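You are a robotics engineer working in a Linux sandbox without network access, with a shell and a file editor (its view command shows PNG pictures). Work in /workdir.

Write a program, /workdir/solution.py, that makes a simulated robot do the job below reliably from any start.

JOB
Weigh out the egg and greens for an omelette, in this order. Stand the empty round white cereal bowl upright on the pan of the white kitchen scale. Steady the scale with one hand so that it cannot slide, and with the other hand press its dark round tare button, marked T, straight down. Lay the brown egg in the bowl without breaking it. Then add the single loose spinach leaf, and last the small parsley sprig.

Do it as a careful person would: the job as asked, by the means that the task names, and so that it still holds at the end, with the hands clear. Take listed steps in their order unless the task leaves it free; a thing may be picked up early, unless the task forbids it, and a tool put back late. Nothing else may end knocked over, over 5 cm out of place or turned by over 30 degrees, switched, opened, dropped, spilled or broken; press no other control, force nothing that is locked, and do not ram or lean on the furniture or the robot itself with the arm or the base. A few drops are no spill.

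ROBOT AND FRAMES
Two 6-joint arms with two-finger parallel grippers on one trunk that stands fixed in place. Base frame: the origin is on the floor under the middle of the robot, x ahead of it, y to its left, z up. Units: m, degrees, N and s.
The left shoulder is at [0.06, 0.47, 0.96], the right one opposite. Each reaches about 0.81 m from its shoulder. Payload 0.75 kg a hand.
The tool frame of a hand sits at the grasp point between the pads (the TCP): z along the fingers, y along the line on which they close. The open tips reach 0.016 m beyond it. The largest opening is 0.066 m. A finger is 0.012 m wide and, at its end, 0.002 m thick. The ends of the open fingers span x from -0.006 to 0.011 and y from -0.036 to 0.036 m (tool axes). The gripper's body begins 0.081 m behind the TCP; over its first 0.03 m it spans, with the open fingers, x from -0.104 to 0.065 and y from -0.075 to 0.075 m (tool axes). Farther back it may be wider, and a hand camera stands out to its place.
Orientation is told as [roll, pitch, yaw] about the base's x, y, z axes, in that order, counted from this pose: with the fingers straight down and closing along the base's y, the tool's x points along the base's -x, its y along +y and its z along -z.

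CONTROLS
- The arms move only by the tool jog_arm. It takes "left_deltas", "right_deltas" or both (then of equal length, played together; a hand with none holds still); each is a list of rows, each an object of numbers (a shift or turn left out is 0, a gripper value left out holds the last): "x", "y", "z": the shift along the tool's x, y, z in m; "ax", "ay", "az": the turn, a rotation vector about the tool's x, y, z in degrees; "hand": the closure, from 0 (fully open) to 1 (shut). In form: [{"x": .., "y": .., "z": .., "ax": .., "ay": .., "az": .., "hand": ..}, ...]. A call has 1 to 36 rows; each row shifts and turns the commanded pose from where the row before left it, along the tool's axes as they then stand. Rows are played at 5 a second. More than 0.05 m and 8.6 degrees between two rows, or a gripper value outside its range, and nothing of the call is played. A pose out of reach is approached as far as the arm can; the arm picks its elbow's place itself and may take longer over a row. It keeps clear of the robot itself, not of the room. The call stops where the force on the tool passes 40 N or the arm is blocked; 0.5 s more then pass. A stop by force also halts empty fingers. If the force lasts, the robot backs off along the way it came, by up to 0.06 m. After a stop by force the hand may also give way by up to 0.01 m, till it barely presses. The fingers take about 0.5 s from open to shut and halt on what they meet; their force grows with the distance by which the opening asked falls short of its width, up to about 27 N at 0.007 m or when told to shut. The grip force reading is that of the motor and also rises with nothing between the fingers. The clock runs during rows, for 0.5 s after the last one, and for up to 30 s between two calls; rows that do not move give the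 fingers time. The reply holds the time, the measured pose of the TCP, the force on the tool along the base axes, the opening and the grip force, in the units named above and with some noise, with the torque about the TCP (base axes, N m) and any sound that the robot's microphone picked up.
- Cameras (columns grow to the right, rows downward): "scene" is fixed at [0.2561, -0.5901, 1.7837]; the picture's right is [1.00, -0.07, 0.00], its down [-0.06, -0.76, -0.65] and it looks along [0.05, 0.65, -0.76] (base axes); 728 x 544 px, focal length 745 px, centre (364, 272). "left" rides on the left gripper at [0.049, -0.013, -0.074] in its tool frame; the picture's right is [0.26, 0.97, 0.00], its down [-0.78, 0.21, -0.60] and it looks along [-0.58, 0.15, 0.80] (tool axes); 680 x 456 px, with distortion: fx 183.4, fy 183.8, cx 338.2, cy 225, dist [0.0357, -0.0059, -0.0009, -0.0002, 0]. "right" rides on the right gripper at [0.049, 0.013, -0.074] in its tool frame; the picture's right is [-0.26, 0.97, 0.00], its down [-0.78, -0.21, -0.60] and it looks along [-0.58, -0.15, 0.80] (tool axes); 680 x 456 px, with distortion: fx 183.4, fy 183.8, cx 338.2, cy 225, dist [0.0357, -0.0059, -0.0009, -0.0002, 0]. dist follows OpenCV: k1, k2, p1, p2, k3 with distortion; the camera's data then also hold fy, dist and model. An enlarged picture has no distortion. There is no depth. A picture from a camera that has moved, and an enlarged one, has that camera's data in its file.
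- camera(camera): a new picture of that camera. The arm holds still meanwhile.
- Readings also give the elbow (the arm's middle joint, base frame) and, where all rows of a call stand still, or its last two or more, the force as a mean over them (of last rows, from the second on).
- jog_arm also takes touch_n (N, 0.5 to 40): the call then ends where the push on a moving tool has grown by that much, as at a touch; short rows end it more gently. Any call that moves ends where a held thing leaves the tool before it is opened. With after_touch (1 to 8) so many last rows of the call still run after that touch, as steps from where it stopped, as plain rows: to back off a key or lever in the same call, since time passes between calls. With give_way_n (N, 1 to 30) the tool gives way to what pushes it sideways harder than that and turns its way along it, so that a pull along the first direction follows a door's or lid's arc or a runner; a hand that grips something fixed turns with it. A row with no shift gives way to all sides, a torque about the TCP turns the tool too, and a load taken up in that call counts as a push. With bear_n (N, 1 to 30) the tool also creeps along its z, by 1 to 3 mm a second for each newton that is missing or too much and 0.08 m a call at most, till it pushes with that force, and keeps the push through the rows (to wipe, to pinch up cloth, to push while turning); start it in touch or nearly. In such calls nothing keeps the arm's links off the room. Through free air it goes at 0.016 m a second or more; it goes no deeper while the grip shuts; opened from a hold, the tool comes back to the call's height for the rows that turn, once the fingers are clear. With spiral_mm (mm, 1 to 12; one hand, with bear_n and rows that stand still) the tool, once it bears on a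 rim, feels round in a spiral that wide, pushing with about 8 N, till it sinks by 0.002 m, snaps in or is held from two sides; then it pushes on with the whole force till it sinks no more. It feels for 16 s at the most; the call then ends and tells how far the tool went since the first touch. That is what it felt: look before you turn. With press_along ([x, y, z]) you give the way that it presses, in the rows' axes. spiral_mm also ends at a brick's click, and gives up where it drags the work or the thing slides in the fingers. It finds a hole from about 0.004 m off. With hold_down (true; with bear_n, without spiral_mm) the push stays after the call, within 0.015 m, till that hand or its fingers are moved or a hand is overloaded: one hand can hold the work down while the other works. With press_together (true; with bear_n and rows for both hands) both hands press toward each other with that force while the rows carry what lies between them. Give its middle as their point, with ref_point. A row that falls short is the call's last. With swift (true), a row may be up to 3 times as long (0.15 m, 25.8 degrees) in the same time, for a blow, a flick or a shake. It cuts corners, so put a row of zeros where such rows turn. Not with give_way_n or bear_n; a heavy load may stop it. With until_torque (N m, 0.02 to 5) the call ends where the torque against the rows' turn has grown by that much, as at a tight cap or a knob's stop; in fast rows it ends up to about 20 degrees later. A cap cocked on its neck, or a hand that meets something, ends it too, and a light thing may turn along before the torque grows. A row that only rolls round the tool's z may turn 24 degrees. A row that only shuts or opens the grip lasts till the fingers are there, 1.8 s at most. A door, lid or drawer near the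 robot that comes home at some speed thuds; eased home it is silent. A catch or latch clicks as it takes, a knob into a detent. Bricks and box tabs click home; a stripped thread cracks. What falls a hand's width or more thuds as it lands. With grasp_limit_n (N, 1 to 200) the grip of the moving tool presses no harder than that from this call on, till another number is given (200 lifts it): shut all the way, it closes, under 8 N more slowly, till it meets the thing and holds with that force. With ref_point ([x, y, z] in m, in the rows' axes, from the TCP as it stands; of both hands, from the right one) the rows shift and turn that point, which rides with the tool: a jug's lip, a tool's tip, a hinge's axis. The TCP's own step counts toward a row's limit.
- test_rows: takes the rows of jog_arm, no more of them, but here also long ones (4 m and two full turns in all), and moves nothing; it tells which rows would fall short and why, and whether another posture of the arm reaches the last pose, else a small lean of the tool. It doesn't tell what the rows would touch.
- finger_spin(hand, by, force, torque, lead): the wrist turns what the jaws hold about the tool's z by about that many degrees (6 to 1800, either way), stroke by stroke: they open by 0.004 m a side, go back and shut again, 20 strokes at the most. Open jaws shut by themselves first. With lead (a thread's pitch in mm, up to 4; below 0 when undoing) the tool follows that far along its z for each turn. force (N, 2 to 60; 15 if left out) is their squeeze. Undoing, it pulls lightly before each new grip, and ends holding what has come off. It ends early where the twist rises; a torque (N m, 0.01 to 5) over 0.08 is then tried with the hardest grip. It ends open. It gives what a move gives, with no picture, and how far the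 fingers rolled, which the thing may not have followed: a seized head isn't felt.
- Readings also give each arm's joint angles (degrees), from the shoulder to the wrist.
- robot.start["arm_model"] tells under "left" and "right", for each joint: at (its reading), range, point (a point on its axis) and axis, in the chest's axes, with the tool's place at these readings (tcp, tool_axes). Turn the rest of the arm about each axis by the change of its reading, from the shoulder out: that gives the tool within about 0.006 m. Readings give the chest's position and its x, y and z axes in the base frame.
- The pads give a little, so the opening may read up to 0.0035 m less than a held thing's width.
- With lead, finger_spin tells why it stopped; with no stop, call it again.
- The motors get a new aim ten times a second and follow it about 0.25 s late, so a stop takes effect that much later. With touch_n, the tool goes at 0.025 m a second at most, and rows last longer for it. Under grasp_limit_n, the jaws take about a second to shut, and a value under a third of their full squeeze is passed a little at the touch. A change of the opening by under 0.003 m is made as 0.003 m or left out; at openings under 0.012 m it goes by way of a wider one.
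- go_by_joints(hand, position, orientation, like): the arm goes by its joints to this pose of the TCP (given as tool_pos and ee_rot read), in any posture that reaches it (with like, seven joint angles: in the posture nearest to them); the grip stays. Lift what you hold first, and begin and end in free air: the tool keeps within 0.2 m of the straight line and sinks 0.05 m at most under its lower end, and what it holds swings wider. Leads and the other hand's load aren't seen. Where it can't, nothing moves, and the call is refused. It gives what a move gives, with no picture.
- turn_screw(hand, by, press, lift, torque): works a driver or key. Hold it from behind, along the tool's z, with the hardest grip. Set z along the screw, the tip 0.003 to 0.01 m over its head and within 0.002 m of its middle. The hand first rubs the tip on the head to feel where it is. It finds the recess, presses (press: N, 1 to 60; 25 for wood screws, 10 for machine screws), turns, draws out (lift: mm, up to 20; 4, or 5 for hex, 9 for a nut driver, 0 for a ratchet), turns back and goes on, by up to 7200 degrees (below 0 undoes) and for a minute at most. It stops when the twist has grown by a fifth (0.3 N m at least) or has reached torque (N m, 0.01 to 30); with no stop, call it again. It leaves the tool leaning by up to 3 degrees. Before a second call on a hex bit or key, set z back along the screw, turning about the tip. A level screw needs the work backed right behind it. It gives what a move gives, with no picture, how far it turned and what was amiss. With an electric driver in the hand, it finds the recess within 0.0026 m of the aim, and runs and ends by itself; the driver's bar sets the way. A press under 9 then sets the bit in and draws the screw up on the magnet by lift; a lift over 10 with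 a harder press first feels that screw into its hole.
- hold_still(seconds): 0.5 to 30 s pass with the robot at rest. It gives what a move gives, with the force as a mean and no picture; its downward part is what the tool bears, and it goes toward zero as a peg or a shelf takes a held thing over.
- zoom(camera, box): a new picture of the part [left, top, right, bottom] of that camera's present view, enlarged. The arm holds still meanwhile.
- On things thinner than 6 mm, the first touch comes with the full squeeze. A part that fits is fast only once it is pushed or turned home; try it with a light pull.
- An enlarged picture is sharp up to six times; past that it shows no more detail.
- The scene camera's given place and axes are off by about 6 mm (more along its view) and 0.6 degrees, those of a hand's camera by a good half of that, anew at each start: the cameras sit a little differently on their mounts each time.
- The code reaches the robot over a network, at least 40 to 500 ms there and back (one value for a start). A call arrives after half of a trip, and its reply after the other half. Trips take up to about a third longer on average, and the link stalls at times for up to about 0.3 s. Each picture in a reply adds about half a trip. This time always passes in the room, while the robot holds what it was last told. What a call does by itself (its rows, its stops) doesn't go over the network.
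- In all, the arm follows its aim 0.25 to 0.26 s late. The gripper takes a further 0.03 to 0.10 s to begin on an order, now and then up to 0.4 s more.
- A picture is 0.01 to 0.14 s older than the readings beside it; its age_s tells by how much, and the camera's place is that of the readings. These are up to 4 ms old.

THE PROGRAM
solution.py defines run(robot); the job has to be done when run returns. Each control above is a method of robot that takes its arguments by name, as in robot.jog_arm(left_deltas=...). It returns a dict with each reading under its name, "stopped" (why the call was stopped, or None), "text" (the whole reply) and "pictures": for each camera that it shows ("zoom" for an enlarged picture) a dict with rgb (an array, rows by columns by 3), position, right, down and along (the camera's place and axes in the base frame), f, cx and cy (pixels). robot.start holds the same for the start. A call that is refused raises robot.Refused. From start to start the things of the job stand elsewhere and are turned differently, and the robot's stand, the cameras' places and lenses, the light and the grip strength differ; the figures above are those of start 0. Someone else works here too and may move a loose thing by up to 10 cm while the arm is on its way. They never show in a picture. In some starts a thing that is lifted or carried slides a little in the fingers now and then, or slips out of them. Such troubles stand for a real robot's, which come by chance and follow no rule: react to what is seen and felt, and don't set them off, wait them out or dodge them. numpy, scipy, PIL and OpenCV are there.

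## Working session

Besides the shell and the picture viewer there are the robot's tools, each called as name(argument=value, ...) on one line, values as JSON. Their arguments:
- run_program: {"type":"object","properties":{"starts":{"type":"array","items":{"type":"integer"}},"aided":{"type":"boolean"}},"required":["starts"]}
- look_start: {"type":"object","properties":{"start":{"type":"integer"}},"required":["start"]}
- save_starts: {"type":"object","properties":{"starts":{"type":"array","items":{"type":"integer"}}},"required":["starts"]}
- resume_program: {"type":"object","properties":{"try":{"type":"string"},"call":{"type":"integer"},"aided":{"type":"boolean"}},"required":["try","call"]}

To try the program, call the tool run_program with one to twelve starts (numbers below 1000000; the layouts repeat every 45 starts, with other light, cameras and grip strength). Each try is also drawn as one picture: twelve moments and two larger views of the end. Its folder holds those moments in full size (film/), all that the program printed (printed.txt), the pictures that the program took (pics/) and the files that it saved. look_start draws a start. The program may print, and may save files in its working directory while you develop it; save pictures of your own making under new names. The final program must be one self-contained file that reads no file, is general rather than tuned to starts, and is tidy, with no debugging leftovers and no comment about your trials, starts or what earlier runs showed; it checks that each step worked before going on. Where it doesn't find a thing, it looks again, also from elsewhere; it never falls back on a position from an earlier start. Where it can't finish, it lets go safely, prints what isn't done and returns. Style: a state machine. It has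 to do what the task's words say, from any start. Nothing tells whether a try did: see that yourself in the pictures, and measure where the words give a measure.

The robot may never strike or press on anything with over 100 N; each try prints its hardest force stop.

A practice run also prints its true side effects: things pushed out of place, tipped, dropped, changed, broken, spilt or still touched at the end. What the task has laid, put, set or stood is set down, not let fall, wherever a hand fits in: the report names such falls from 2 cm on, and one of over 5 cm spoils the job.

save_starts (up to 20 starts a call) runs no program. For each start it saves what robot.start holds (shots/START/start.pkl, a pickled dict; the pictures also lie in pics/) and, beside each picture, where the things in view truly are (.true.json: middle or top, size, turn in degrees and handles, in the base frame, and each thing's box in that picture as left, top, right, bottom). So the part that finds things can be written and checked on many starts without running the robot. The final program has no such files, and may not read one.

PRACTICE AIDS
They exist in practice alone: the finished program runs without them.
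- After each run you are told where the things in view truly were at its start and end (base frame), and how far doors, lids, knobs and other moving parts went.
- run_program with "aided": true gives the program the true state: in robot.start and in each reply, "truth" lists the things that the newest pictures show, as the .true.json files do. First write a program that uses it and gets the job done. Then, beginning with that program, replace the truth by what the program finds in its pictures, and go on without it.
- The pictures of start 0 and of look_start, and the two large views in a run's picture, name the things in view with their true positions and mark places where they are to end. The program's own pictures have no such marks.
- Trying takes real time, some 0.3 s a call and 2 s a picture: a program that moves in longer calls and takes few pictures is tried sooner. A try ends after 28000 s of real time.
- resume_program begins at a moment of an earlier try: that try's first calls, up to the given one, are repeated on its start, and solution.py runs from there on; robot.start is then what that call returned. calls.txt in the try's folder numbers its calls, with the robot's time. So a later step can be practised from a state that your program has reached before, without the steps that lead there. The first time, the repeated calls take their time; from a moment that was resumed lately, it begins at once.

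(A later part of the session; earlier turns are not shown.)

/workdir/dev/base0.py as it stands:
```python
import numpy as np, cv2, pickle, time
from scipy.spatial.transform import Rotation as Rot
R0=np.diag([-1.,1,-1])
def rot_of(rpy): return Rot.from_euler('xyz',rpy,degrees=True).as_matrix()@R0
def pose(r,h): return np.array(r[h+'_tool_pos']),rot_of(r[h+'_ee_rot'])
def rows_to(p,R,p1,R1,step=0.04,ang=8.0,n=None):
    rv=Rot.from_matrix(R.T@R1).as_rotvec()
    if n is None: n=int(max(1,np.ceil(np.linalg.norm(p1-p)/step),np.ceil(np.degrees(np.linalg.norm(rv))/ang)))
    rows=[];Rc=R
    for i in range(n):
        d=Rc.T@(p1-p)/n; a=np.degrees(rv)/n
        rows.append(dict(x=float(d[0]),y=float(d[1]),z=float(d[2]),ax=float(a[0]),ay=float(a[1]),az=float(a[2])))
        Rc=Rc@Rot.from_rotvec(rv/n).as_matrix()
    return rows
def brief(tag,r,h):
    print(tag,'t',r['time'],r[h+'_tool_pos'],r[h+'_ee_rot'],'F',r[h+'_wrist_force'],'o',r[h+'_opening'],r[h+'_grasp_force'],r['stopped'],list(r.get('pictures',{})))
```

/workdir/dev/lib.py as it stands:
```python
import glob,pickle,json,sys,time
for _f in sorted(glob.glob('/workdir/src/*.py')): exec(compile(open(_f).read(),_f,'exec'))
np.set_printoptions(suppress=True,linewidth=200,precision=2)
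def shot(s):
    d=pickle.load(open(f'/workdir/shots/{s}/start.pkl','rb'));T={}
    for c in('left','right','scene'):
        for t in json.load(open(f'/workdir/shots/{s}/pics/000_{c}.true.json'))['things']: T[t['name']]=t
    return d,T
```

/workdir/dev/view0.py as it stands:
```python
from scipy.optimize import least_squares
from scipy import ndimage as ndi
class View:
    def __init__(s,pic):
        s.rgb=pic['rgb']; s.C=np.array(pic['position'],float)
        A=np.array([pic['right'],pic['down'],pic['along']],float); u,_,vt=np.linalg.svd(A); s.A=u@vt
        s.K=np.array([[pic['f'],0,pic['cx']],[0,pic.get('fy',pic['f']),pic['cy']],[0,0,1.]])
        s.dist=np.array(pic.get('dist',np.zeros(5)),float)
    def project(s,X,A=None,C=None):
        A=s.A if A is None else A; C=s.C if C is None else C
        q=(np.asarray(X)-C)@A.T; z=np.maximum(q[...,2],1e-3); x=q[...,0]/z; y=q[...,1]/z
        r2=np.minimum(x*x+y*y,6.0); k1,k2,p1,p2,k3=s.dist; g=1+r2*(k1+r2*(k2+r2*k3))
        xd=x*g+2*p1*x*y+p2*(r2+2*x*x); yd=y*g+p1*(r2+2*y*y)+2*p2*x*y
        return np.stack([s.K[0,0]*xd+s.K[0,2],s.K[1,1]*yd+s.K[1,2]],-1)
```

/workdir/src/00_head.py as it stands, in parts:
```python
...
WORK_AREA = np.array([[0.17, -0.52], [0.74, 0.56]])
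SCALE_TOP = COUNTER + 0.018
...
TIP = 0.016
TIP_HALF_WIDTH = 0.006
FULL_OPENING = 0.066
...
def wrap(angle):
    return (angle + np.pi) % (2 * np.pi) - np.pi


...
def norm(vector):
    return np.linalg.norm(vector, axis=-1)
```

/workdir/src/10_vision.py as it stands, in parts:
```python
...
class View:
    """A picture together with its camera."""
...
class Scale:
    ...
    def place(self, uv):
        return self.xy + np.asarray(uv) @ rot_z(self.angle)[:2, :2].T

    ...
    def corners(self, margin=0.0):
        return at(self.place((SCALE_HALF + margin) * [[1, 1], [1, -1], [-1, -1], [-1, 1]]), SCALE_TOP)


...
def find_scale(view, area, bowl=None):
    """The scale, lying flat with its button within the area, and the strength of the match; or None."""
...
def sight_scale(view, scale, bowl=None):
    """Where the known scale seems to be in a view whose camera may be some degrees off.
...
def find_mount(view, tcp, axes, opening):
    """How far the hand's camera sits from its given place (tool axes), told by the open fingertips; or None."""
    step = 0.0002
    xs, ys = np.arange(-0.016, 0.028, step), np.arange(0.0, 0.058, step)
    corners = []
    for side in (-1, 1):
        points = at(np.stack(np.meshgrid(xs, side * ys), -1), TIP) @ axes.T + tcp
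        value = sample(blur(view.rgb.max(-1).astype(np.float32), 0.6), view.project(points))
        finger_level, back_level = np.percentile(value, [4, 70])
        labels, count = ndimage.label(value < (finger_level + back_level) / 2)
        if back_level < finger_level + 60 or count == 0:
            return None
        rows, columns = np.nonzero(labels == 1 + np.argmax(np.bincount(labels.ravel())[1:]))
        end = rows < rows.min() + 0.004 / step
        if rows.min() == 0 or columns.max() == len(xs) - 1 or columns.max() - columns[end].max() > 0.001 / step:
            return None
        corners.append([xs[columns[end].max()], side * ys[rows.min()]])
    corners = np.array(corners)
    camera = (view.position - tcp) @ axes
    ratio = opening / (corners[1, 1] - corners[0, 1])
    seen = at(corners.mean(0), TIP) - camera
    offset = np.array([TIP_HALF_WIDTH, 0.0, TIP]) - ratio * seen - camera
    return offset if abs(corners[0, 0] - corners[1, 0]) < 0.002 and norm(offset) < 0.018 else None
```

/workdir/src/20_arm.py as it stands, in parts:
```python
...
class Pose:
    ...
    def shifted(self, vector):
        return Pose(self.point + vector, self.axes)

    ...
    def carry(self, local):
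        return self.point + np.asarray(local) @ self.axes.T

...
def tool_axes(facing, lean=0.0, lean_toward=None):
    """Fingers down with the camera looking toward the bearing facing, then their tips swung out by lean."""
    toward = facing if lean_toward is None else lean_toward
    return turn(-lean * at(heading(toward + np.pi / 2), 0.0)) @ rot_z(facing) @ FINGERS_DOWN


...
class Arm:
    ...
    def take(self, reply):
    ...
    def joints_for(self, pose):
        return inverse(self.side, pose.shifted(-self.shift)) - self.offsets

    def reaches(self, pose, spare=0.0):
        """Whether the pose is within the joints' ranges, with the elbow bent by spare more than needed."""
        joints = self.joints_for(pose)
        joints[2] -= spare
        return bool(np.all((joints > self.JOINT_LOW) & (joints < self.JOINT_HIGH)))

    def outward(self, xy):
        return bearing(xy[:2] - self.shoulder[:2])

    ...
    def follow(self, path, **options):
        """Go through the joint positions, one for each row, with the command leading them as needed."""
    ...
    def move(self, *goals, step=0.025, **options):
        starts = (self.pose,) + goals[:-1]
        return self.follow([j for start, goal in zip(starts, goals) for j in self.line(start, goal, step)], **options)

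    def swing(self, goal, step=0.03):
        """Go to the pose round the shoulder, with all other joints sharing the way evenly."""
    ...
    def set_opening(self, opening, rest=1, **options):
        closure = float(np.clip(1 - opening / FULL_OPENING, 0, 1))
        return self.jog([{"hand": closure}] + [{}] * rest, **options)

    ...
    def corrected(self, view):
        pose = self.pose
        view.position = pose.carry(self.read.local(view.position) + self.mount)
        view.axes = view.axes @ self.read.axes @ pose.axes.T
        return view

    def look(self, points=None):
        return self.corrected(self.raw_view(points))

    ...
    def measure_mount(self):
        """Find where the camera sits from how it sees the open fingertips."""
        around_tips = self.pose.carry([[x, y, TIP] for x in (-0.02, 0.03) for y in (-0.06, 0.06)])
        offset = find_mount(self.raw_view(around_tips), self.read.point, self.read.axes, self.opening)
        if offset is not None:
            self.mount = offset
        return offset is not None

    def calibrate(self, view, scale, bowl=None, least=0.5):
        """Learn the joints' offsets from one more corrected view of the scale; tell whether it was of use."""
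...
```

View /workdir/start0/pics/000_scene.png

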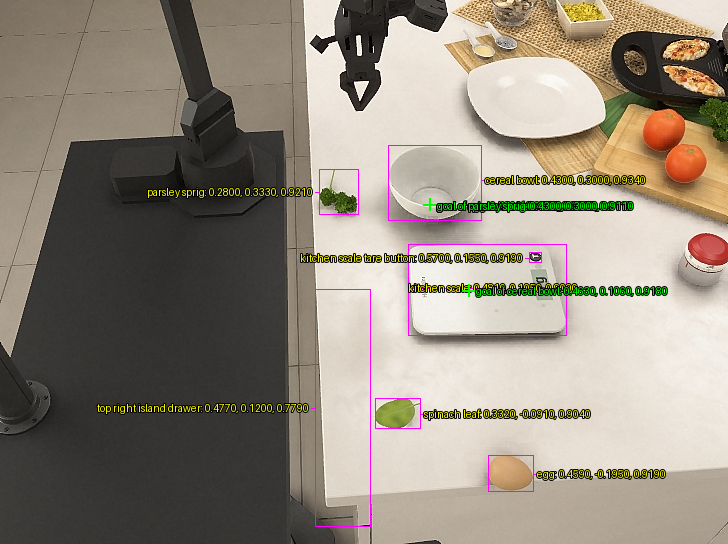

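```bash
cd /workdir && cat dev/v1.py dev/v2.py; cat shots/0/pics/000_scene.true.json | head -c 3000; ls runs runs/005_start2 ; cat runs/005_start2/calls.txt | head -20
```

```text
exec(open('dev/lib.py').read())
rows=[];t0=time.time()
for s in range(100):
    d,T=shot(s);v=View(d['pictures']['scene']);o=f'{s}'
    sc=find_scale(v,WORK_AREA);c=np.array(T['kitchen scale']['centre'][:2])
    if sc is None: print(s,'NO SCALE');continue
    off=sc[0].xy-c;da=np.degrees(wrap(sc[0].angle-np.radians(T['kitchen scale']['yaw']-90)))
    b=find_bowl(v,WORK_AREA);eb=norm(b[0]-T['cereal bowl']['centre'][:2]-off)*1000
    row=[s,norm(off)*1000,da,sc[1],eb,b[1]]
    for f in FOODS:
        g=find_food(v,f,WORK_AREA)
        if g is None: row+=[999,0,0,0,0];continue
        row+=[norm(g.xy-T[f.name]['centre'][:2]-off)*1000,g.length*1000,g.width*1000,np.degrees(wrap(2*(g.angle-np.radians(T[f.name]['yaw']))))/2,g.whole]
    rows.append(row)
    if row[1]>30 or abs(da)>2 or eb>9 or row[6]>9 or row[11]>12 or row[16]>30 or b[1]<0.35 or sc[1]<0.45: print(np.array(row))
print(time.time()-t0)
print(np.percentile(rows,[0,5,50,95,100],axis=0))
exec(open('dev/lib.py').read())
O={'left':[],'right':[]}
class R: pass
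for s in range(100):
    d,T=shot(s);r=R();r.start=d
    for h in O:
        a=Arm(r,h);o=find_mount(View(d['pictures'][h]),a.read.point,a.read.axes,a.opening)
        if o is not None: O[h].append(o*1000)
for h in O: print(h,len(O[h]),np.mean(O[h],0),np.std(O[h],0),np.abs(O[h]).max(0))
{"time_s": 0.0, "things": [{"name": "cereal bowl", "centre": [0.43, 0.3, 0.934], "size": [0.15, 0.148, 0.068], "yaw": -90.0, "tilt": 0, "foot_top_z": [0.9, 0.968], "box": [388, 145, 481, 220]}, {"name": "kitchen scale pan", "top": [0.463, 0.106, 0.918], "size": [0.146, 0.14], "yaw": 87.0}, {"name": "kitchen scale", "centre": [0.481, 0.105, 0.909], "size": [0.17, 0.22, 0.018], "yaw": 87.0, "tilt": 0, "foot_top_z": [0.9, 0.918], "box": [408, 244, 566, 335]}, {"name": "kitchen scale tare button", "centre": [0.57, 0.155, 0.919], "handles": [[0.57, 0.155, 0.921]], "moves": "slides", "axis": [0.0, 0.0, -1.0], "now": -0.0, "shut_open": [0.0, 0.002], "box": [529, 252, 541, 262]}, {"name": "egg", "centre": [0.459, -0.195, 0.919], "size": [0.042, 0.042, 0.055], "yaw": 72.0, "tilt": 98, "foot_top_z": [0.888, 0.95], "box": [488, 455, 533, 491]}, {"name": "spinach leaf", "centre": [0.332, -0.091, 0.904], "size": [0.063, 0.042, 0.008], "yaw": -164.0, "tilt": 10, "foot_top_z": [0.894, 0.913], "box": [375, 398, 420, 428]}, {"name": "parsley sprig", "centre": [0.28, 0.333, 0.921], "size": [0.092, 0.075, 0.038], "yaw": 66.0, "tilt": 21, "foot_top_z": [0.882, 0.959], "box": [319, 169, 358, 214]}, {"name": "top right island drawer", "centre": [0.477, 0.12, 0.779], "handles": [[0.232, 0.12, 0.797]], "moves": "slides", "axis": [-1.0, 0.0, 0.0], "now": 0.0, "shut_open": [0.0, 0.475], "box": [315, 289, 370, 526]}]}runs:
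004_start0
005_start14
005_start2
005_start48
006_start12
007_start27

runs/005_start2:
calls.txt
film
film.png
log.pkl
pics
printed.txt
solution.py
1 2.4 s jog_arm
2 3.6 s jog_arm
3 6.6 s jog_arm
4 6.7 s camera
5 8.5 s jog_arm
6 8.6 s camera
7 11.5 s jog_arm
8 11.6 s camera
9 13.4 s jog_arm
10 13.5 s camera
11 14.8 s jog_arm
12 14.8 s camera
13 16.5 s jog_arm
14 16.6 s camera
15 18.2 s jog_arm
16 18.3 s camera
17 19.8 s jog_arm
18 19.8 s camera
19 21.3 s jog_arm
20 21.4 s camera
```

```bash
cd /workdir && cat runs/005_start2/solution.py | sed -n '/def run/,$p' && cat dev/t4.py | head -80
```

```text
def run(robot):
    r=robot.start
    T={t['name']:t for t in r['truth']}
    sc=np.array(T['kitchen scale']['centre'])
    cmd={h:pose(r,h) for h in('left','right')}
    log=[]
    def go(h,p,R,hold=1):
        rows=rows_to(*cmd[h],p,R,step=0.035)+[{}]*hold
        r=robot.jog_arm(**{h+'_deltas':rows}); cmd[h]=(p,R)
        pm,Rm=pose(r,h)
        print(h,'err mm',np.round((pm-p)*1000,1),'rot',np.round(np.degrees(Rot.from_matrix(Rm@R.T).as_rotvec()),1),'F',r[h+'_wrist_force'],'L %.3f'%stretch(h,p,R),r[h+'_joint angles'],r['stopped'],[k for k in r if 'reach' in k])
        return r
    def park(h):
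        p=np.array([0.28,0.45 if h=='left' else -0.45,1.13]); go(h,p,tool_rot(h,p,0,0))
    park('left');park('right')
    for h in('left','right'):
        u=(sc-SHOULDER[h]);u[2]=0;D=np.linalg.norm(u);u/=D;w=np.array([-u[1],u[0],0])
        for (dist,side,z,tilt,spin) in [(0.48,0,1.08,0,0),(0.48,0,1.08,0,40),(0.48,0,1.08,0,-40),(0.48,0,1.08,0,0),(0.52,0,1.03,0,0),(0.42,0,1.08,0,0),(0.54,0,1.08,20,0),(0.6,0,1.04,30,0),(0.54,0.08,1.04,10,0),(0.54,-0.08,1.04,10,0),(0.54,0,1.04,10,70),(0.54,0,1.04,10,-70),(0.52,0,1.02,0,0)]:
            p=SHOULDER[h]+u*dist+w*side;p[2]=z
            r=go(h,p,tool_rot(h,p,tilt,spin))
            pic=robot.camera(camera=h)['pictures'][h]
            log.append((h,{k:v for k,v in r.items() if k!='pictures'},pic))
        if h=='right':
            for ax in range(3):
                for s in (1,1,1,-1,-1,-1):
                    p,R=cmd[h]; d=[u,w,np.array([0,0,1.])][ax]
                    go(h,p+d*0.003*s,R,0)
        p,R=cmd[h];go(h,p-0.08*u+[0,0,0.08],R);park(h)
    pickle.dump((robot.start['truth'],log),open('log.pkl','wb'))
exec(open('dev/base0.py').read()); exec(open('dev/kin.py').read()); exec(open('dev/view0.py').read())
import sys
def scale_model():
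    P=[];N=[];K=[]
    for t in np.linspace(-0.088,0.088,30):
        for s in(1,-1): P.append([t,s*0.085,0]);N.append([0,s,0]);K.append(0)
    for t in np.linspace(-0.063,0.063,22):
        for s in(1,-1): P.append([s*0.11,t,0]);N.append([s,0,0]);K.append(0)
    for t in np.linspace(-0.027,0.027,14):
        for s in(1,-1): P.append([0.087+s*0.012,t,0]);N.append([s,0,0]);K.append(1)
    for t in np.linspace(-0.009,0.009,6):
        for s in(1,-1): P.append([0.087+t,s*0.030,0]);N.append([0,s,0]);K.append(1)
    for a in np.linspace(0,2*np.pi,20,endpoint=False):
        P.append([0.0865+0.009*np.cos(a),0.055+0.009*np.sin(a),0.002]);N.append([np.cos(a),np.sin(a),0]);K.append(2)
    return np.array(P),np.array(N,float),np.array(K)
def samp(im,uv): return ndi.map_coordinates(im,[uv[...,1],uv[...,0]],order=1,mode='nearest')
out=[]
for s in (2,14,48):
    T,log=pickle.load(open(f'runs/005_start{s}/log.pkl','rb')); T={t['name']:t for t in T}
    c=np.array(T['kitchen scale']['centre']);c[2]=0.918
    yaw=np.radians(T['kitchen scale']['yaw']-90); Rs=Rot.from_euler('z',yaw).as_matrix()
    P,N,K=scale_model();P=P@Rs.T+c;N=N@Rs.T
    tiles=[]
    for h,r,pic in log:
        v=View(pic); p,R=pose(r,h)
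        rgb=v.rgb.astype('f4'); L=np.log(rgb.mean(2)+5); G=np.log(rgb[...,1]+5)-np.log(rgb[...,0]+5)
        dark=(cv2.GaussianBlur(rgb.mean(2),(0,0),1)<90).astype('u1'); dark=cv2.dilate(cv2.morphologyEx(dark,cv2.MORPH_OPEN,np.ones((15,15))),np.ones((15,15)))
        def cam(x):
            D=Rot.from_rotvec(x[:3]).as_matrix(); return v.A@D.T, D@(v.C-p)+p+x[3:]
        Lb=cv2.GaussianBlur(L,(0,0),0.8);Gb=cv2.GaussianBlur(G,(0,0),0.8)
        def resp(x,w):
            A,C=cam(x);uv=v.project(P,A,C);tv=v.project(P+0.001*np.cross([0,0,1],N),A,C)-uv;n=np.stack([tv[:,1],-tv[:,0]],1);n/=np.linalg.norm(n,axis=1)[:,None]
            n*=np.sign(((v.project(P+0.001*N,A,C)-uv)*n).sum(1))[:,None]
            ok=(uv[:,0]>3)&(uv[:,0]<676)&(uv[:,1]>3)&(uv[:,1]<452)&(samp(dark,uv)<0.5)
            t=np.arange(-w-0.5,w+0.6,0.5);q=uv[:,None]+n[:,None]*t[None,:,None]
            l=samp(Lb,q);g=samp(Gb,q);dl=l[:,2:]-l[:,:-2];dg=g[:,2:]-g[:,:-2]
            sc=np.where((K==0)[:,None],np.maximum(0,-dl*0.6-dg*2),np.where((K==1)[:,None],-dg*2+np.minimum(dl,0.05)*0.3,dl*0.5))
            return uv,n,ok,t[1:-1],sc
        def score(x):
            uv,n,ok,t,sc=resp(x,1.5); return (np.minimum(sc.max(1),0.06)*ok*np.where(K==0,1,2)).sum()
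        best=None;rng=np.random.default_rng(0)
        cands=[np.r_[rng.normal(0,0.04,3),rng.normal(0,0.005,3)] for i in range(700)]
        cands.sort(key=lambda x:-score(x))
        for x in cands[:10]:
            for w in (8,5,3,2,2):
                uv,n,ok,t,sc=resp(x,w); k=(sc*np.exp(-0.5*(t/(w*1.2))**2)).argmax(1); m=sc[np.arange(len(k)),k]; ok=ok&(m>0.006)
                tg=uv+n*t[k][:,None]
                x=least_squares(lambda x:np.r_[((v.project(P,*cam(x))-tg)*n).sum(1)[ok],x[:3]/0.1,x[3:]/0.02],x,loss='cauchy',f_scale=w/4,x_scale=[.1,.1,.1,.02,.02,.02],max_nfev=8).x
            sc=score(x)
            if best is None or sc>best[0]: best=(sc,x,ok.sum())
        sc,x,no=best
        print(s,h,r[h+'_joint angles'],'| sc %.1f n %d'%(sc,no),'rot(tool)',np.round(np.degrees(R.T@x[:3]),1),'rot(base)',np.round(np.degrees(x[:3]),1),'dp',np.round(x[3:]*1000,1),flush=True)
        im=v.rgb[:,:,::-1].copy()
        for q in v.project(P,*cam(x)): cv2.circle(im,(int(round(q[0])),int(round(q[1]))),1,(0,0,255),-1)
        tiles.append(im[:300,140:540]); out.append((s,h,r,x,sc,no))
    tiles+=[tiles[0]*0]*2
    cv2.imwrite(f'pics/fit{s}.png',cv2.resize(np.vstack([np.hstack(tiles[i*7:i*7+7]) for i in range(4)]),None,fx=0.7,fy=0.7,interpolation=cv2.INTER_AREA))
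pickle.dump(out,open('dev/fits.pkl','wb'))
```

```bash
cd /workdir && sed -i 's/offset = np.array(\[TIP_HALF_WIDTH, 0.0, TIP\])/offset = np.array([TIP_MIDDLE + TIP_HALF_WIDTH, 0.0, TIP])/' src/10_vision.py && sed -i 's/^TIP_HALF_WIDTH = 0.006/TIP_MIDDLE = 0.0025\nTIP_HALF_WIDTH = 0.006/' src/00_head.py && cat > src/05_dev.py <<'EOF'
import pickle as _pickle
np.set_printoptions(suppress=True, linewidth=220, precision=4)
_LOG = []
TRACE_FILE = "log.txt"
def trace(*items):
    def show(v):
        if isinstance(v, (float, np.floating)): return "%.4f" % v
        return str(v)
    line = " ".join(show(v) for v in items)
    if TRACE_FILE is None: print(line)
    elif TRACE_FILE:
        with open(TRACE_FILE, "a") as f: f.write(line + "\n")


EOF
cat > build.py <<'EOF'
import glob,sys,re
final='final' in sys.argv
extra=[a for a in sys.argv[1:] if a.endswith('.py')]
parts=[]
for f in sorted(glob.glob('/workdir/src/*.py'))+extra:
    if final and 'dev' in f.split('/')[-1]: continue
    t=open(f).read()
    if final: t=''.join(l for l in t.splitlines(True) if not l.lstrip().startswith('trace('))
    parts.append(t.rstrip('\n')+'\n')
open('/workdir/solution.py','w').write('\n\n'.join(parts))
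compile(open('/workdir/solution.py').read(),'solution.py','exec')
print('built',sum(p.count('\n') for p in parts),'lines')
EOF
cat > dev/c1.py <<'EOF'
exec(open('dev/lib.py').read())
TRACE_FILE=''
class R: pass
fits=pickle.load(open('dev/fits.pkl','rb'))
for s in (2,14,48):
    T,log=pickle.load(open(f'runs/005_start{s}/log.pkl','rb')); T={t['name']:t for t in T}
    d,_=shot(s); r=R(); r.start=d
    sc=find_scale(View(d['pictures']['scene']),WORK_AREA)[0]
    true=Scale(np.array(T['kitchen scale']['centre'][:2]),np.radians(T['kitchen scale']['yaw']-90))
    print('start',s,'scene scale err',(sc.xy-true.xy)*1000,np.degrees(wrap(sc.angle-true.angle)))
    for h in('left','right'):
        a=Arm(r,h); o=find_mount(View(d['pictures'][h]),a.read.point,a.read.axes,a.opening)
        if o is not None: a.mount=o
        print(h,'mount',None if o is None else o*1000)
        L=[(rep,pic) for hh,rep,pic in log if hh==h]
        for k in (6,7,0,4,8,9,10,11,12,5,1,2):
            rep,pic=L[k]; a.take(rep); v=a.corrected(View(pic)); t0=time.time()
            seen,cov,score=sight_scale(v,sc)
            e=seen-np.r_[sc.xy,SCALE_TOP,0,0,0]
            n=len(a.sightings)
            ok=a.calibrate(v,sc) if n<2 else '-'
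            print(k,'score %.2f'%score,'miss',e[:3]*1000,np.degrees(e[3:]),'sd',np.sqrt(np.diag(cov))[:3]*1000,np.degrees(np.sqrt(np.diag(cov))[3:]),ok,np.degrees(a.offsets) if n<2 else '',a.shift*1000 if n<2 else '','%.1fs'%(time.time()-t0))
EOF
python3 dev/c1.py
```

```text
start 2 scene scale err [1.91 2.39] -0.07243873025715349
left mount [-5.97 -1.6   1.21]
6 score 0.92 miss [10.34  8.37 -5.92] [ 3.28 -0.88  4.51] sd [0.6  0.5  1.73] [1.16 0.8  0.42] True [ 1.12 -0.8   0.7  -4.15 -1.08  5.07] [-0.34  6.63  0.  ] 0.6s
7 score 0.45 miss [-0.63 -0.    0.08] [ 0.4  -0.17  0.16] sd [1.11 0.68 1.4 ] [1.06 1.08 0.69] False [ 1.12 -0.8   0.7  -4.15 -1.08  5.07] [-0.34  6.63  0.  ] 0.4s
0 score 0.77 miss [1.13 0.08 0.31] [ 0.78 -0.27  0.35] sd [0.83 1.16 2.37] [1.18 0.99 0.7 ] True [ 1.43 -0.54  0.36 -4.57 -1.07  5.45] [-1.95  7.82  0.  ] 0.4s
4 score 0.50 miss [-0.33  0.21  1.07] [0.48 0.25 0.  ] sd [0.65 0.83 2.17] [1.33 0.99 0.79] -   0.1s
8 score 0.81 miss [ 0.26 -0.14 -1.15] [ 0.76  0.15 -0.25] sd [0.55 0.71 0.93] [1.07 0.72 0.39] -   0.3s
9 score 0.82 miss [-0.17  0.07  0.63] [0.59 0.06 0.11] sd [0.72 0.39 1.08] [1.09 0.72 0.28] -   0.2s
10 score 0.82 miss [-0.14  0.06 -0.5 ] [ 0.48  0.13 -0.08] sd [0.36 0.61 0.93] [1.03 0.67 0.39] -   0.3s
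11 score 0.84 miss [-0.32  0.13 -0.17] [ 0.2  -0.17 -0.06] sd [0.67 0.36 0.78] [0.7  0.72 0.34] -   0.3s
12 score 0.49 miss [-0.49  0.48  1.32] [ 0.94  0.37 -0.07] sd [0.6  0.81 2.02] [1.3  0.89 0.74] -   0.1s
5 score 0.88 miss [-0.3   0.14  0.02] [ 0.79 -0.03  0.04] sd [1.36 2.   2.83] [1.25 0.96 0.76] -   0.2s
1 score 0.73 miss [ 0.11 -0.36 -0.2 ] [ 0.55  0.06 -0.06] sd [1.1  0.97 2.33] [2.   0.99 0.69] -   0.3s
2 score 0.81 miss [ 0.08 -0.29  0.25] [ 0.66 -0.02 -0.01] sd [0.76 1.22 2.21] [1.28 1.52 0.83] -   0.3s
right mount [ 0.18 -1.9   4.53]
6 score 0.35 miss [-4.69  1.1  -8.46] [-3.67  5.55 -0.39] sd [0.47 4.11 3.43] [2.59 1.73 1.07] False [0. 0. 0. 0. 0. 0.] [0. 0. 0.] 0.3s
7 score 0.12 miss [-9.45  3.55 -9.33] [-1.34  0.52  1.59] sd [60.13 11.22 62.02] [10.79 12.83 10.53] False [0. 0. 0. 0. 0. 0.] [0. 0. 0.] 0.1s
0 score 0.77 miss [ -4.09 -23.22  -9.98] [-3.18  3.67 -0.6 ] sd [0.83 1.   2.66] [1.28 1.07 0.6 ] True [ 0.98 -1.06  1.   -0.68 -3.69  0.02] [-4.51  4.1   0.  ] 0.3s
4 score 0.75 miss [-0.55  1.32  3.72] [-1.02  0.82  0.35] sd [0.78 0.69 1.81] [1.29 0.78 0.58] True [ 0.71 -0.68  1.01 -0.6  -4.76 -0.11] [-9.65  0.36  0.  ] 0.2s
8 score 0.87 miss [-0.01 -0.35 -0.17] [ 0.13 -0.07  0.1 ] sd [0.82 0.53 0.86] [1.01 0.59 0.31] -   0.1s
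9 score 0.60 miss [-0.05  1.59 -0.24] [-0.32  0.46  0.32] sd [0.41 0.56 0.85] [0.74 0.55 0.31] -   0.3s
10 score 0.80 miss [-0.    0.84 -0.54] [-0.22 -0.15  0.14] sd [0.67 0.29 0.69] [0.59 0.66 0.3 ] -   0.3s
11 score 0.82 miss [-1.41  0.91 -0.43] [ 0.08 -0.2   0.02] sd [0.29 0.76 0.76] [1.12 0.62 0.43] -   0.3s
12 score 0.74 miss [-0.55 -0.08  1.23] [-0.53  0.42  0.23] sd [0.67 0.71 1.53] [1.13 0.74 0.52] -   0.1s
5 score 0.73 miss [ 0.79 -1.09 -1.69] [-0.01 -0.01  0.23] sd [1.88 1.82 3.1 ] [1.19 0.91 0.71] -   0.3s
1 score 0.86 miss [ 1.12  0.14 -0.64] [-0.6  -0.07  0.32] sd [0.59 0.92 1.95] [1.05 1.13 0.56] -   0.2s
2 score 0.83 miss [-0.03 -0.23  0.13] [-0.38  0.07 -0.02] sd [0.78 0.76 1.79] [1.34 0.77 0.49] -   0.1s
start 14 scene scale err [-21.    -0.79] 0.3325697734715973
left mount [ 4.65 -0.11 -5.17]
6 score 0.92 miss [24.63 16.79 -7.34] [3.77 2.73 3.95] sd [0.56 0.44 1.63] [1.21 0.79 0.42] True [-1.28 -1.7   2.29 -1.12 -3.42  2.93] [-16.24   5.66   0.  ] 0.4s
7 score 0.35 miss [-1.72 -1.28  1.06] [-0.22  0.72 -0.74] sd [3.59 1.18 1.58] [1.41 1.53 0.97] False [-1.28 -1.7   2.29 -1.12 -3.42  2.93] [-16.24   5.66   0.  ] 0.1s
0 score 0.58 miss [2.75 2.36 1.53] [2.04 0.09 0.2 ] sd [1.38 1.47 3.61] [1.92 1.34 1.  ] True [-0.17 -1.57  2.2  -1.97 -3.65  4.16] [-22.73   3.22   0.  ] 0.3s
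4 score 0.56 miss [ 0.11 -0.59  3.13] [ 1.58  0.62 -0.27] sd [0.72 0.74 2.43] [1.71 0.97 0.72] -   0.1s
8 score 0.84 miss [ 0.21 -1.99  0.47] [ 0.62  0.54 -0.58] sd [0.47 0.72 0.97] [0.92 0.68 0.41] -   0.3s
9 score 0.88 miss [-0.02 -0.2   1.88] [ 0.82  0.32 -0.11] sd [0.83 0.44 1.1 ] [1.18 0.71 0.33] -   0.3s
10 score 0.91 miss [-0.55 -1.15  0.26] [ 0.58  0.6  -0.54] sd [0.42 0.69 0.86] [1.1  0.62 0.39] -   0.3s
11 score 0.87 miss [ 0.35 -1.11  1.43] [ 0.44 -0.01 -0.27] sd [0.73 0.35 0.82] [0.79 0.79 0.34] -   0.2s
12 score 0.50 miss [-0.36 -0.57  2.82] [ 0.95  0.63 -0.54] sd [0.73 0.7  2.11] [1.57 0.88 0.72] -   0.1s
5 score 0.78 miss [ 0.06  1.23 -2.01] [ 0.61  0.09 -0.06] sd [1.85 2.18 3.26] [1.52 1.16 1.02] -   0.1s
1 score 0.87 miss [-0.11 -0.16  0.67] [ 1.1   0.71 -0.23] sd [0.83 0.79 2.16] [1.57 0.89 0.61] -   0.2s
2 score 0.85 miss [ 0.94 -0.3   0.62] [ 0.99  0.04 -0.28] sd [0.7  1.25 2.31] [1.47 1.42 0.72] -   0.3s
right mount [-1.52  1.2   1.86]
6 score 0.97 miss [27.65 -2.   -2.82] [-2.13 -0.77 -0.21] sd [0.75 0.55 1.76] [1.11 0.76 0.4 ] True [ 0.4  -1.15  1.3   1.7  -0.55  0.4 ] [-14.53  -5.92   0.  ] 0.3s
7 score 0.47 miss [-1.38  1.09  0.96] [-0.35  0.24  0.13] sd [0.54 0.44 1.2 ] [0.98 0.7  0.54] False [ 0.4  -1.15  1.3   1.7  -0.55  0.4 ] [-14.53  -5.92   0.  ] 0.1s
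0 score 0.75 miss [ 2.16 -0.28 -0.76] [-0.12 -0.46 -0.12] sd [1.47 1.29 3.09] [1.23 1.09 0.59] True [-0.16 -0.99  0.98  2.07 -0.31 -0.19] [-17.59  -4.03   0.  ] 0.2s
4 score 0.62 miss [-0.63  0.04  1.77] [-0.61  0.26  0.4 ] sd [1.07 0.87 1.86] [0.97 0.86 0.6 ] -   0.2s
8 score 0.88 miss [ 0.24 -0.76  1.21] [-0.22  0.2   0.06] sd [0.79 0.46 1.25] [1.08 0.85 0.32] -   0.3s
9 score 0.86 miss [-0.78  1.28  0.63] [-0.2   0.24  0.25] sd [0.45 0.72 0.96] [0.79 0.62 0.33] -   0.3s
10 score 0.89 miss [-0.4   0.82  1.11] [-0.11  0.06  0.22] sd [0.56 0.41 0.78] [0.67 0.65 0.31] -   0.3s
11 score 0.83 miss [-0.75 -0.26  1.21] [-0.29  0.25  0.01] sd [0.33 0.59 0.84] [0.9  0.62 0.35] -   0.3s
12 score 0.61 miss [-0.77 -0.19  1.85] [-0.63  0.12  0.36] sd [1.02 0.82 1.73] [0.96 0.81 0.61] -   0.3s
5 score 0.85 miss [ 1.03  0.1  -1.84] [-0.13 -0.14  0.14] sd [1.73 1.94 2.85] [1.03 0.86 0.69] -   0.2s
1 score 0.89 miss [0.53 0.28 0.02] [-0.49  0.11  0.31] sd [0.67 1.19 2.16] [0.98 1.22 0.69] -   0.2s
2 score 0.85 miss [-0.15 -0.57  0.47] [-0.47  0.11  0.09] sd [0.75 0.87 1.77] [1.31 0.78 0.48] -   0.1s
start 48 scene scale err [-19.22  -4.61] 1.1751647277617392
left mount [-6.58  0.79  4.26]
6 score 0.79 miss [ 15.84 -14.02  14.12] [-4.52  0.44 -0.18] sd [0.41 0.6  2.52] [1.1  1.82 0.34] True [-1.77  0.76 -0.28  3.35  2.83 -1.2 ] [-8.09  0.01  0.  ] 0.4s
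7 score 0.68 miss [-3.83 -2.24 -1.56] [-0.49  0.08 -0.44] sd [0.91 1.07 0.89] [0.95 1.09 0.73] True [-0.08  0.75 -0.74  2.35  3.72  0.54] [-13.29  -8.77   0.  ] 0.6s
0 score 0.80 miss [1.91 1.1  0.23] [0.   0.35 0.06] sd [1.06 0.97 2.69] [1.1  1.46 0.52] -   0.3s
4 score 0.73 miss [1.33 1.22 0.38] [-0.12  0.46 -0.05] sd [0.68 0.78 1.56] [0.86 1.11 0.46] -   0.3s
8 score 0.47 miss [ 0.8   0.64 -1.78] [-0.09 -0.33 -0.31] sd [2.27 0.89 2.46] [0.96 4.01 0.31] -   0.1s
9 score 0.83 miss [ 0.64  1.08 -0.39] [-0.33  0.01 -0.15] sd [0.68 0.86 1.17] [1.01 0.84 0.53] -   0.2s
10 score 0.75 miss [0.94 1.19 0.4 ] [ 0.03 -0.29  0.25] sd [0.38 0.7  0.68] [0.58 0.64 0.3 ] -   0.3s
11 score 0.60 miss [ 1.03  2.13 -0.01] [ 0.09  0.86 -0.27] sd [0.91 0.33 1.03] [0.67 1.6  0.32] -   0.1s
12 score 0.71 miss [0.8  1.2  0.74] [ 0.06  0.69 -0.13] sd [0.64 0.73 1.55] [0.85 1.08 0.44] -   0.3s
5 score 0.87 miss [2.75 0.85 0.21] [-0.13  0.01  0.11] sd [1.65 1.75 3.06] [1.03 1.31 0.6 ] -   0.3s
1 score 0.42 miss [ 3.2   1.15 -0.2 ] [-0.15 -0.08  0.08] sd [1.07 0.79 3.2 ] [2.69 2.36 0.68] -   0.1s
2 score 0.79 miss [1.17 2.02 0.29] [0.5  0.48 0.01] sd [0.72 1.15 3.05] [1.22 1.8  0.51] -   0.3s
right mount [ 2.3  -2.11 -3.56]
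6 score 0.95 miss [28.59 -5.91 -8.27] [-4.82 -1.34 -0.87] sd [0.55 0.38 1.66] [0.76 1.15 0.41] True [-0.83 -1.85  2.01  4.6  -1.87 -0.65] [-14.43 -10.2    0.  ] 0.5s
7 score 0.68 miss [ 0.72 -0.34  2.18] [-0.65  0.45 -0.42] sd [0.57 0.34 1.05] [0.66 0.84 0.43] True [-0.3  -1.64  2.07  4.32 -2.54 -0.3 ] [-13.87 -15.03   0.  ] 0.3s
0 score 0.70 miss [0.2  0.73 0.48] [-0.32  0.4  -0.22] sd [1.23 1.05 2.82] [1.04 1.38 0.78] -   0.1s
4 score 0.53 miss [0.51 0.76 1.23] [-0.25  0.23 -0.12] sd [0.92 0.7  2.09] [0.94 1.38 0.88] -   0.1s
8 score 0.86 miss [ 1.01  0.22 -0.54] [-0.39  0.3  -0.22] sd [0.9  0.48 1.09] [0.8  0.95 0.45] -   0.3s
9 score 0.88 miss [0.42 0.77 0.84] [-0.14  0.44  0.15] sd [0.4  0.6  0.98] [0.66 1.05 0.24] -   0.1s
10 score 0.90 miss [0.63 0.02 0.67] [-0.34  0.56 -0.25] sd [0.63 0.49 1.12] [0.8  1.1  0.39] -   0.1s
11 score 0.88 miss [ 0.13  0.65 -0.2 ] [ 0.08 -0.21  0.01] sd [0.41 0.66 0.82] [0.75 0.8  0.39] -   0.2s
12 score 0.50 miss [-0.16  0.13  1.29] [-0.51  0.49 -0.04] sd [0.91 0.76 2.14] [0.89 1.49 0.94] -   0.1s
5 score 0.89 miss [-1.13 -1.01 -1.35] [-0.38  0.47 -0.25] sd [1.69 1.47 2.63] [0.91 1.05 0.72] -   0.1s
1 score 0.85 miss [ 0.75  0.44 -0.31] [-0.28  0.25  0.04] sd [0.91 0.9  2.11] [0.9  1.45 0.6 ] -   0.1s
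2 score 0.85 miss [-0.09  1.06 -0.09] [-0.49  0.45 -0.27] sd [0.98 0.57 1.9 ] [1.41 1.19 0.69] -   0.2s
```

```bash
cd /workdir && cat > dev/common.py <<'EOF'
def truth_of(reply):
    return {t["name"]: t for t in reply.get("truth", [])}
def state(tag, arm, goal=None):
    r = arm.reply
    e = "" if goal is None else "miss %s %.1fdeg" % (np.round((arm.pose.point - goal.point) * 1000, 1), np.degrees(arm.pose.gap(goal)[1]))
    trace(tag, arm.side, "t", r["time"], np.round(arm.pose.point, 4), e, "F", r[arm.side + "_wrist_force"], "o", arm.opening, r[arm.side + "_grasp_force"], r["stopped"])
def viewpoint(arm, target, distance, lean=0.0):
    toward = arm.outward(target)
    for lean in np.radians(np.arange(lean, 60, 3.0)):
        axes = tool_axes(toward, lean)
        ray = np.array([-np.sin(np.radians(7)), 0, np.cos(np.radians(7))])
        pose = Pose(target - axes @ (np.array([0.049, 0, -0.074]) + distance * ray), axes)
        if arm.reaches(pose, np.radians(15)):
            return pose
def calibrate(arm, scale, bowl=None):
    trace("mount", arm.measure_mount(), arm.mount * 1000)
    middle = at(scale.xy, SCALE_TOP)
    for distance, lean in ((0.36, 24), (0.27, 0)):
        goal = viewpoint(arm, middle, distance, lean)
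        arm.swing(goal); state("view", arm, goal)
        if not arm.mount.any(): trace("mount", arm.measure_mount(), arm.mount * 1000)
        arm.calibrate(arm.look(scale.corners(0.06 if not arm.sightings else 0.02)), scale, bowl)
def park(arm):
    goal = Pose(arm.shoulder + [0.26, 0, 0.19], tool_axes(0.0))
    arm.swing(goal); state("park", arm, goal)
EOF
cat > dev/e1.py <<'EOF'
def run(robot):
    T = truth_of(robot.start)
    scale = Scale(np.array(T["kitchen scale"]["centre"][:2]), np.radians(T["kitchen scale"]["yaw"] - 90))
    left, right = Arm(robot, "left"), Arm(robot, "right")
    park(left)
    calibrate(right, scale)
    arm = right
    arm.set_opening(0.0)
    for name, xy, lean, z0 in (("scale", scale.place([-0.02, 0.0]), 25, SCALE_TOP), ("counter", np.array([0.45, -0.2]), 0, COUNTER)):
        axes = tool_axes(arm.outward(xy), np.radians(lean))
        tip = lambda: arm.pose.carry([TIP_MIDDLE, 0, TIP])
        goal = Pose(at(xy, z0) - axes @ [TIP_MIDDLE, 0, TIP], axes)
        arm.move(goal.shifted(0.08 * UP)); state("hover", arm, goal.shifted(0.08 * UP))
        arm.move(goal.shifted(0.015 * UP), step=0.01); state("hover", arm, goal.shifted(0.015 * UP))
        for k in range(9):
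            arm.follow([arm.joints_for(arm.pose.shifted(-0.003 * UP))]); state("step", arm, goal)
        arm.move(goal.shifted(0.04 * UP)); state("up", arm, goal.shifted(0.04 * UP))
        for touch in (1, 2, 4):
            arm.move(goal.shifted(0.02 * UP), step=0.01); state("hover", arm, goal.shifted(0.02 * UP))
            arm.move(goal.shifted(-0.012 * UP), step=0.003, touch_n=touch); state("touch %d" % touch, arm, goal); trace(arm.reply["text"][:300])
            arm.jog([{}]); state("  still", arm, goal)
            arm.move(goal.shifted(0.04 * UP)); state("up", arm, goal.shifted(0.04 * UP))
        arm.move(goal.shifted(0.12 * UP))
    park(right)
EOF
python3 build.py dev/common.py dev/e1.py; python3 - <<'EOF'
exec(open('/workdir/dev/lib.py').read())
for s in range(45):
    d,T=shot(s); f=lambda p:'%.2f/%.2f'%tuple(norm(np.array(p[:2])-SHOULDERS[h][:2]) for h in('left','right'))
    c=lambda n:T[n]['centre']
    print(s,'pan',f(T['kitchen scale pan']['top']),'btn',f(c('kitchen scale tare button')),'bowl',f(c('cereal bowl')),'egg',f(c('egg')),'leaf',f(c('spinach leaf')),'pars',f(c('parsley sprig')),'scale',c('kitchen scale')[:2],T['kitchen scale']['yaw']-90,'egg',c('egg')[:2])
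EOF
```

```text
built 818 lines
0 pan 0.54/0.70 btn 0.60/0.81 bowl 0.41/0.85 egg 0.78/0.48 leaf 0.62/0.47 pars 0.26/0.83 scale [0.481, 0.105] -3.0 egg [0.459, -0.195]
1 pan 0.63/0.64 btn 0.54/0.60 bowl 0.43/0.80 egg 0.73/0.50 leaf 0.74/0.33 pars 0.40/0.64 scale [0.478, 0.016] -223.0 egg [0.442, -0.151]
2 pan 0.63/0.61 btn 0.62/0.51 bowl 0.41/0.83 egg 0.67/0.49 leaf 0.76/0.28 pars 0.47/0.56 scale [0.45, -0.01] -180.0 egg [0.392, -0.115]
3 pan 0.61/0.63 btn 0.73/0.60 bowl 0.36/0.80 egg 0.83/0.52 leaf 0.64/0.38 pars 0.47/0.58 scale [0.465, -0.004] -89.0 egg [0.518, -0.227]
4 pan 0.61/0.62 btn 0.60/0.51 bowl 0.46/0.77 egg 0.72/0.50 leaf 0.69/0.37 pars 0.33/0.71 scale [0.441, 0.004] -181.0 egg [0.441, -0.146]
5 pan 0.67/0.57 btn 0.66/0.46 bowl 0.50/0.72 egg 0.82/0.42 leaf 0.77/0.34 pars 0.42/0.63 scale [0.441, -0.065] -181.0 egg [0.425, -0.261]
6 pan 0.54/0.69 btn 0.58/0.80 bowl 0.38/0.89 egg 0.63/0.56 leaf 0.62/0.42 pars 0.27/0.81 scale [0.469, 0.101] 3.0 egg [0.422, -0.044]
7 pan 0.58/0.60 btn 0.62/0.71 bowl 0.31/0.90 egg 0.70/0.50 leaf 0.65/0.38 pars 0.43/0.75 scale [0.442, 0.013] 1.0 egg [0.423, -0.131]
8 pan 0.67/0.58 btn 0.66/0.47 bowl 0.34/0.75 egg 0.86/0.54 leaf 0.82/0.29 pars 0.54/0.50 scale [0.45, -0.06] -180.0 egg [0.55, -0.242]
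9 pan 0.70/0.61 btn 0.68/0.50 bowl 0.40/0.80 egg 0.83/0.46 leaf 0.81/0.49 pars 0.48/0.60 scale [0.5, -0.06] -180.0 egg [0.469, -0.254]
10 pan 0.67/0.58 btn 0.66/0.47 bowl 0.49/0.72 egg 0.82/0.27 leaf 0.60/0.44 pars 0.38/0.67 scale [0.45, -0.06] -180.0 egg [0.284, -0.315]
11 pan 0.65/0.61 btn 0.68/0.72 bowl 0.50/0.79 egg 0.77/0.56 leaf 0.69/0.39 pars 0.35/0.78 scale [0.498, -0.023] -1.0 egg [0.517, -0.15]
12 pan 0.65/0.74 btn 0.61/0.63 bowl 0.39/0.88 egg 0.76/0.55 leaf 0.70/0.43 pars 0.48/0.65 scale [0.546, 0.067] -181.0 egg [0.504, -0.144]
13 pan 0.66/0.59 btn 0.55/0.64 bowl 0.47/0.78 egg 0.71/0.36 leaf 0.60/0.47 pars 0.32/0.77 scale [0.471, -0.03] 90.0 egg [0.299, -0.203]
14 pan 0.62/0.63 btn 0.60/0.52 bowl 0.34/0.83 egg 0.73/0.45 leaf 0.72/0.49 pars 0.41/0.65 scale [0.458, 0.008] -180.0 egg [0.401, -0.177]
15 pan 0.73/0.62 btn 0.68/0.51 bowl 0.53/0.74 egg 0.85/0.50 leaf 0.68/0.40 pars 0.45/0.64 scale [0.517, -0.074] -193.0 egg [0.511, -0.246]
16 pan 0.60/0.69 btn 0.52/0.77 bowl 0.45/0.88 egg 0.80/0.57 leaf 0.73/0.38 pars 0.39/0.69 scale [0.508, 0.074] 72.0 egg [0.542, -0.167]
17 pan 0.54/0.63 btn 0.54/0.52 bowl 0.47/0.83 egg 0.76/0.58 leaf 0.67/0.51 pars 0.33/0.77 scale [0.388, 0.057] -172.0 egg [0.524, -0.13]
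18 pan 0.60/0.69 btn 0.48/0.72 bowl 0.37/0.88 egg 0.80/0.37 leaf 0.69/0.37 pars 0.47/0.56 scale [0.498, 0.082] -255.0 egg [0.371, -0.271]
19 pan 0.71/0.54 btn 0.70/0.43 bowl 0.40/0.74 egg 0.78/0.42 leaf 0.69/0.35 pars 0.54/0.49 scale [0.45, -0.11] -180.0 egg [0.405, -0.225]
20 pan 0.73/0.53 btn 0.75/0.65 bowl 0.52/0.68 egg 0.87/0.35 leaf 0.79/0.26 pars 0.51/0.53 scale [0.492, -0.131] 4.0 egg [0.385, -0.334]
21 pan 0.63/0.61 btn 0.62/0.51 bowl 0.46/0.74 egg 0.78/0.49 leaf 0.77/0.39 pars 0.38/0.66 scale [0.45, -0.01] -180.0 egg [0.464, -0.194]
22 pan 0.68/0.62 btn 0.68/0.51 bowl 0.38/0.83 egg 0.77/0.45 leaf 0.63/0.43 pars 0.51/0.53 scale [0.494, -0.044] -173.0 egg [0.42, -0.207]
23 pan 0.67/0.53 btn 0.72/0.64 bowl 0.44/0.77 egg 0.83/0.40 leaf 0.68/0.35 pars 0.36/0.69 scale [0.451, -0.094] -15.0 egg [0.414, -0.285]
24 pan 0.59/0.65 btn 0.57/0.55 bowl 0.43/0.80 egg 0.69/0.48 leaf 0.69/0.36 pars 0.31/0.74 scale [0.45, 0.04] -180.0 egg [0.406, -0.132]
25 pan 0.71/0.61 btn 0.60/0.64 bowl 0.46/0.83 egg 0.89/0.45 leaf 0.72/0.39 pars 0.39/0.70 scale [0.522, -0.054] -266.0 egg [0.482, -0.309]
26 pan 0.71/0.64 btn 0.82/0.63 bowl 0.40/0.81 egg 0.91/0.46 leaf 0.73/0.36 pars 0.50/0.60 scale [0.543, -0.068] -86.0 egg [0.501, -0.327]
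27 pan 0.63/0.69 btn 0.60/0.58 bowl 0.47/0.83 egg 0.74/0.45 leaf 0.64/0.46 pars 0.34/0.75 scale [0.5, 0.04] -180.0 egg [0.404, -0.185]
28 pan 0.67/0.58 btn 0.66/0.47 bowl 0.49/0.72 egg 0.88/0.47 leaf 0.75/0.40 pars 0.42/0.62 scale [0.45, -0.06] -180.0 egg [0.492, -0.292]
29 pan 0.66/0.60 btn 0.77/0.55 bowl 0.49/0.72 egg 0.85/0.44 leaf 0.62/0.43 pars 0.35/0.71 scale [0.475, -0.062] -99.0 egg [0.454, -0.282]
30 pan 0.69/0.58 btn 0.69/0.69 bowl 0.48/0.71 egg 0.83/0.34 leaf 0.78/0.29 pars 0.44/0.57 scale [0.496, -0.07] 13.0 egg [0.358, -0.305]
31 pan 0.78/0.62 btn 0.81/0.74 bowl 0.53/0.80 egg 0.79/0.39 leaf 0.95/0.46 pars 0.58/0.55 scale [0.594, -0.12] 3.0 egg [0.382, -0.253]
32 pan 0.74/0.54 btn 0.62/0.56 bowl 0.41/0.69 egg 0.79/0.40 leaf 0.79/0.29 pars 0.56/0.47 scale [0.478, -0.116] -265.0 egg [0.391, -0.247]
33 pan 0.63/0.68 btn 0.66/0.79 bowl 0.39/0.93 egg 0.77/0.49 leaf 0.74/0.37 pars 0.38/0.70 scale [0.529, 0.039] 5.0 egg [0.466, -0.187]
34 pan 0.61/0.67 btn 0.64/0.79 bowl 0.41/0.87 egg 0.86/0.54 leaf 0.69/0.40 pars 0.40/0.70 scale [0.516, 0.043] 8.0 egg [0.551, -0.239]
35 pan 0.57/0.52 btn 0.58/0.63 bowl 0.46/0.77 egg 0.86/0.49 leaf 0.74/0.42 pars 0.36/0.69 scale [0.359, -0.027] 4.0 egg [0.504, -0.264]
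36 pan 0.81/0.64 btn 0.77/0.53 bowl 0.52/0.78 egg 0.89/0.57 leaf 0.89/0.42 pars 0.58/0.55 scale [0.588, -0.126] -192.0 egg [0.586, -0.251]
37 pan 0.66/0.60 btn 0.65/0.48 bowl 0.42/0.81 egg 0.80/0.48 leaf 0.66/0.37 pars 0.29/0.77 scale [0.458, -0.044] -180.0 egg [0.47, -0.216]
38 pan 0.66/0.49 btn 0.54/0.54 bowl 0.51/0.77 egg 0.89/0.47 leaf 0.84/0.35 pars 0.46/0.64 scale [0.383, -0.084] 90.0 egg [0.496, -0.306]
39 pan 0.70/0.66 btn 0.67/0.54 bowl 0.47/0.83 egg 0.75/0.51 leaf 0.64/0.47 pars 0.34/0.78 scale [0.53, -0.031] -181.0 egg [0.463, -0.16]
40 pan 0.65/0.58 btn 0.53/0.64 bowl 0.46/0.77 egg 0.75/0.48 leaf 0.71/0.37 pars 0.42/0.61 scale [0.458, -0.025] 87.0 egg [0.439, -0.176]
41 pan 0.61/0.63 btn 0.67/0.73 bowl 0.31/0.81 egg 0.82/0.54 leaf 0.68/0.36 pars 0.48/0.55 scale [0.484, 0.012] -12.0 egg [0.526, -0.206]
42 pan 0.60/0.70 btn 0.58/0.59 bowl 0.43/0.81 egg 0.82/0.53 leaf 0.70/0.39 pars 0.32/0.74 scale [0.493, 0.066] -176.0 egg [0.519, -0.212]
43 pan 0.70/0.61 btn 0.68/0.50 bowl 0.46/0.82 egg 0.93/0.52 leaf 0.78/0.33 pars 0.51/0.65 scale [0.5, -0.06] -180.0 egg [0.56, -0.31]
44 pan 0.63/0.63 btn 0.64/0.75 bowl 0.47/0.83 egg 0.80/0.52 leaf 0.66/0.42 pars 0.37/0.74 scale [0.496, 0.007] 11.0 egg [0.503, -0.2]
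```

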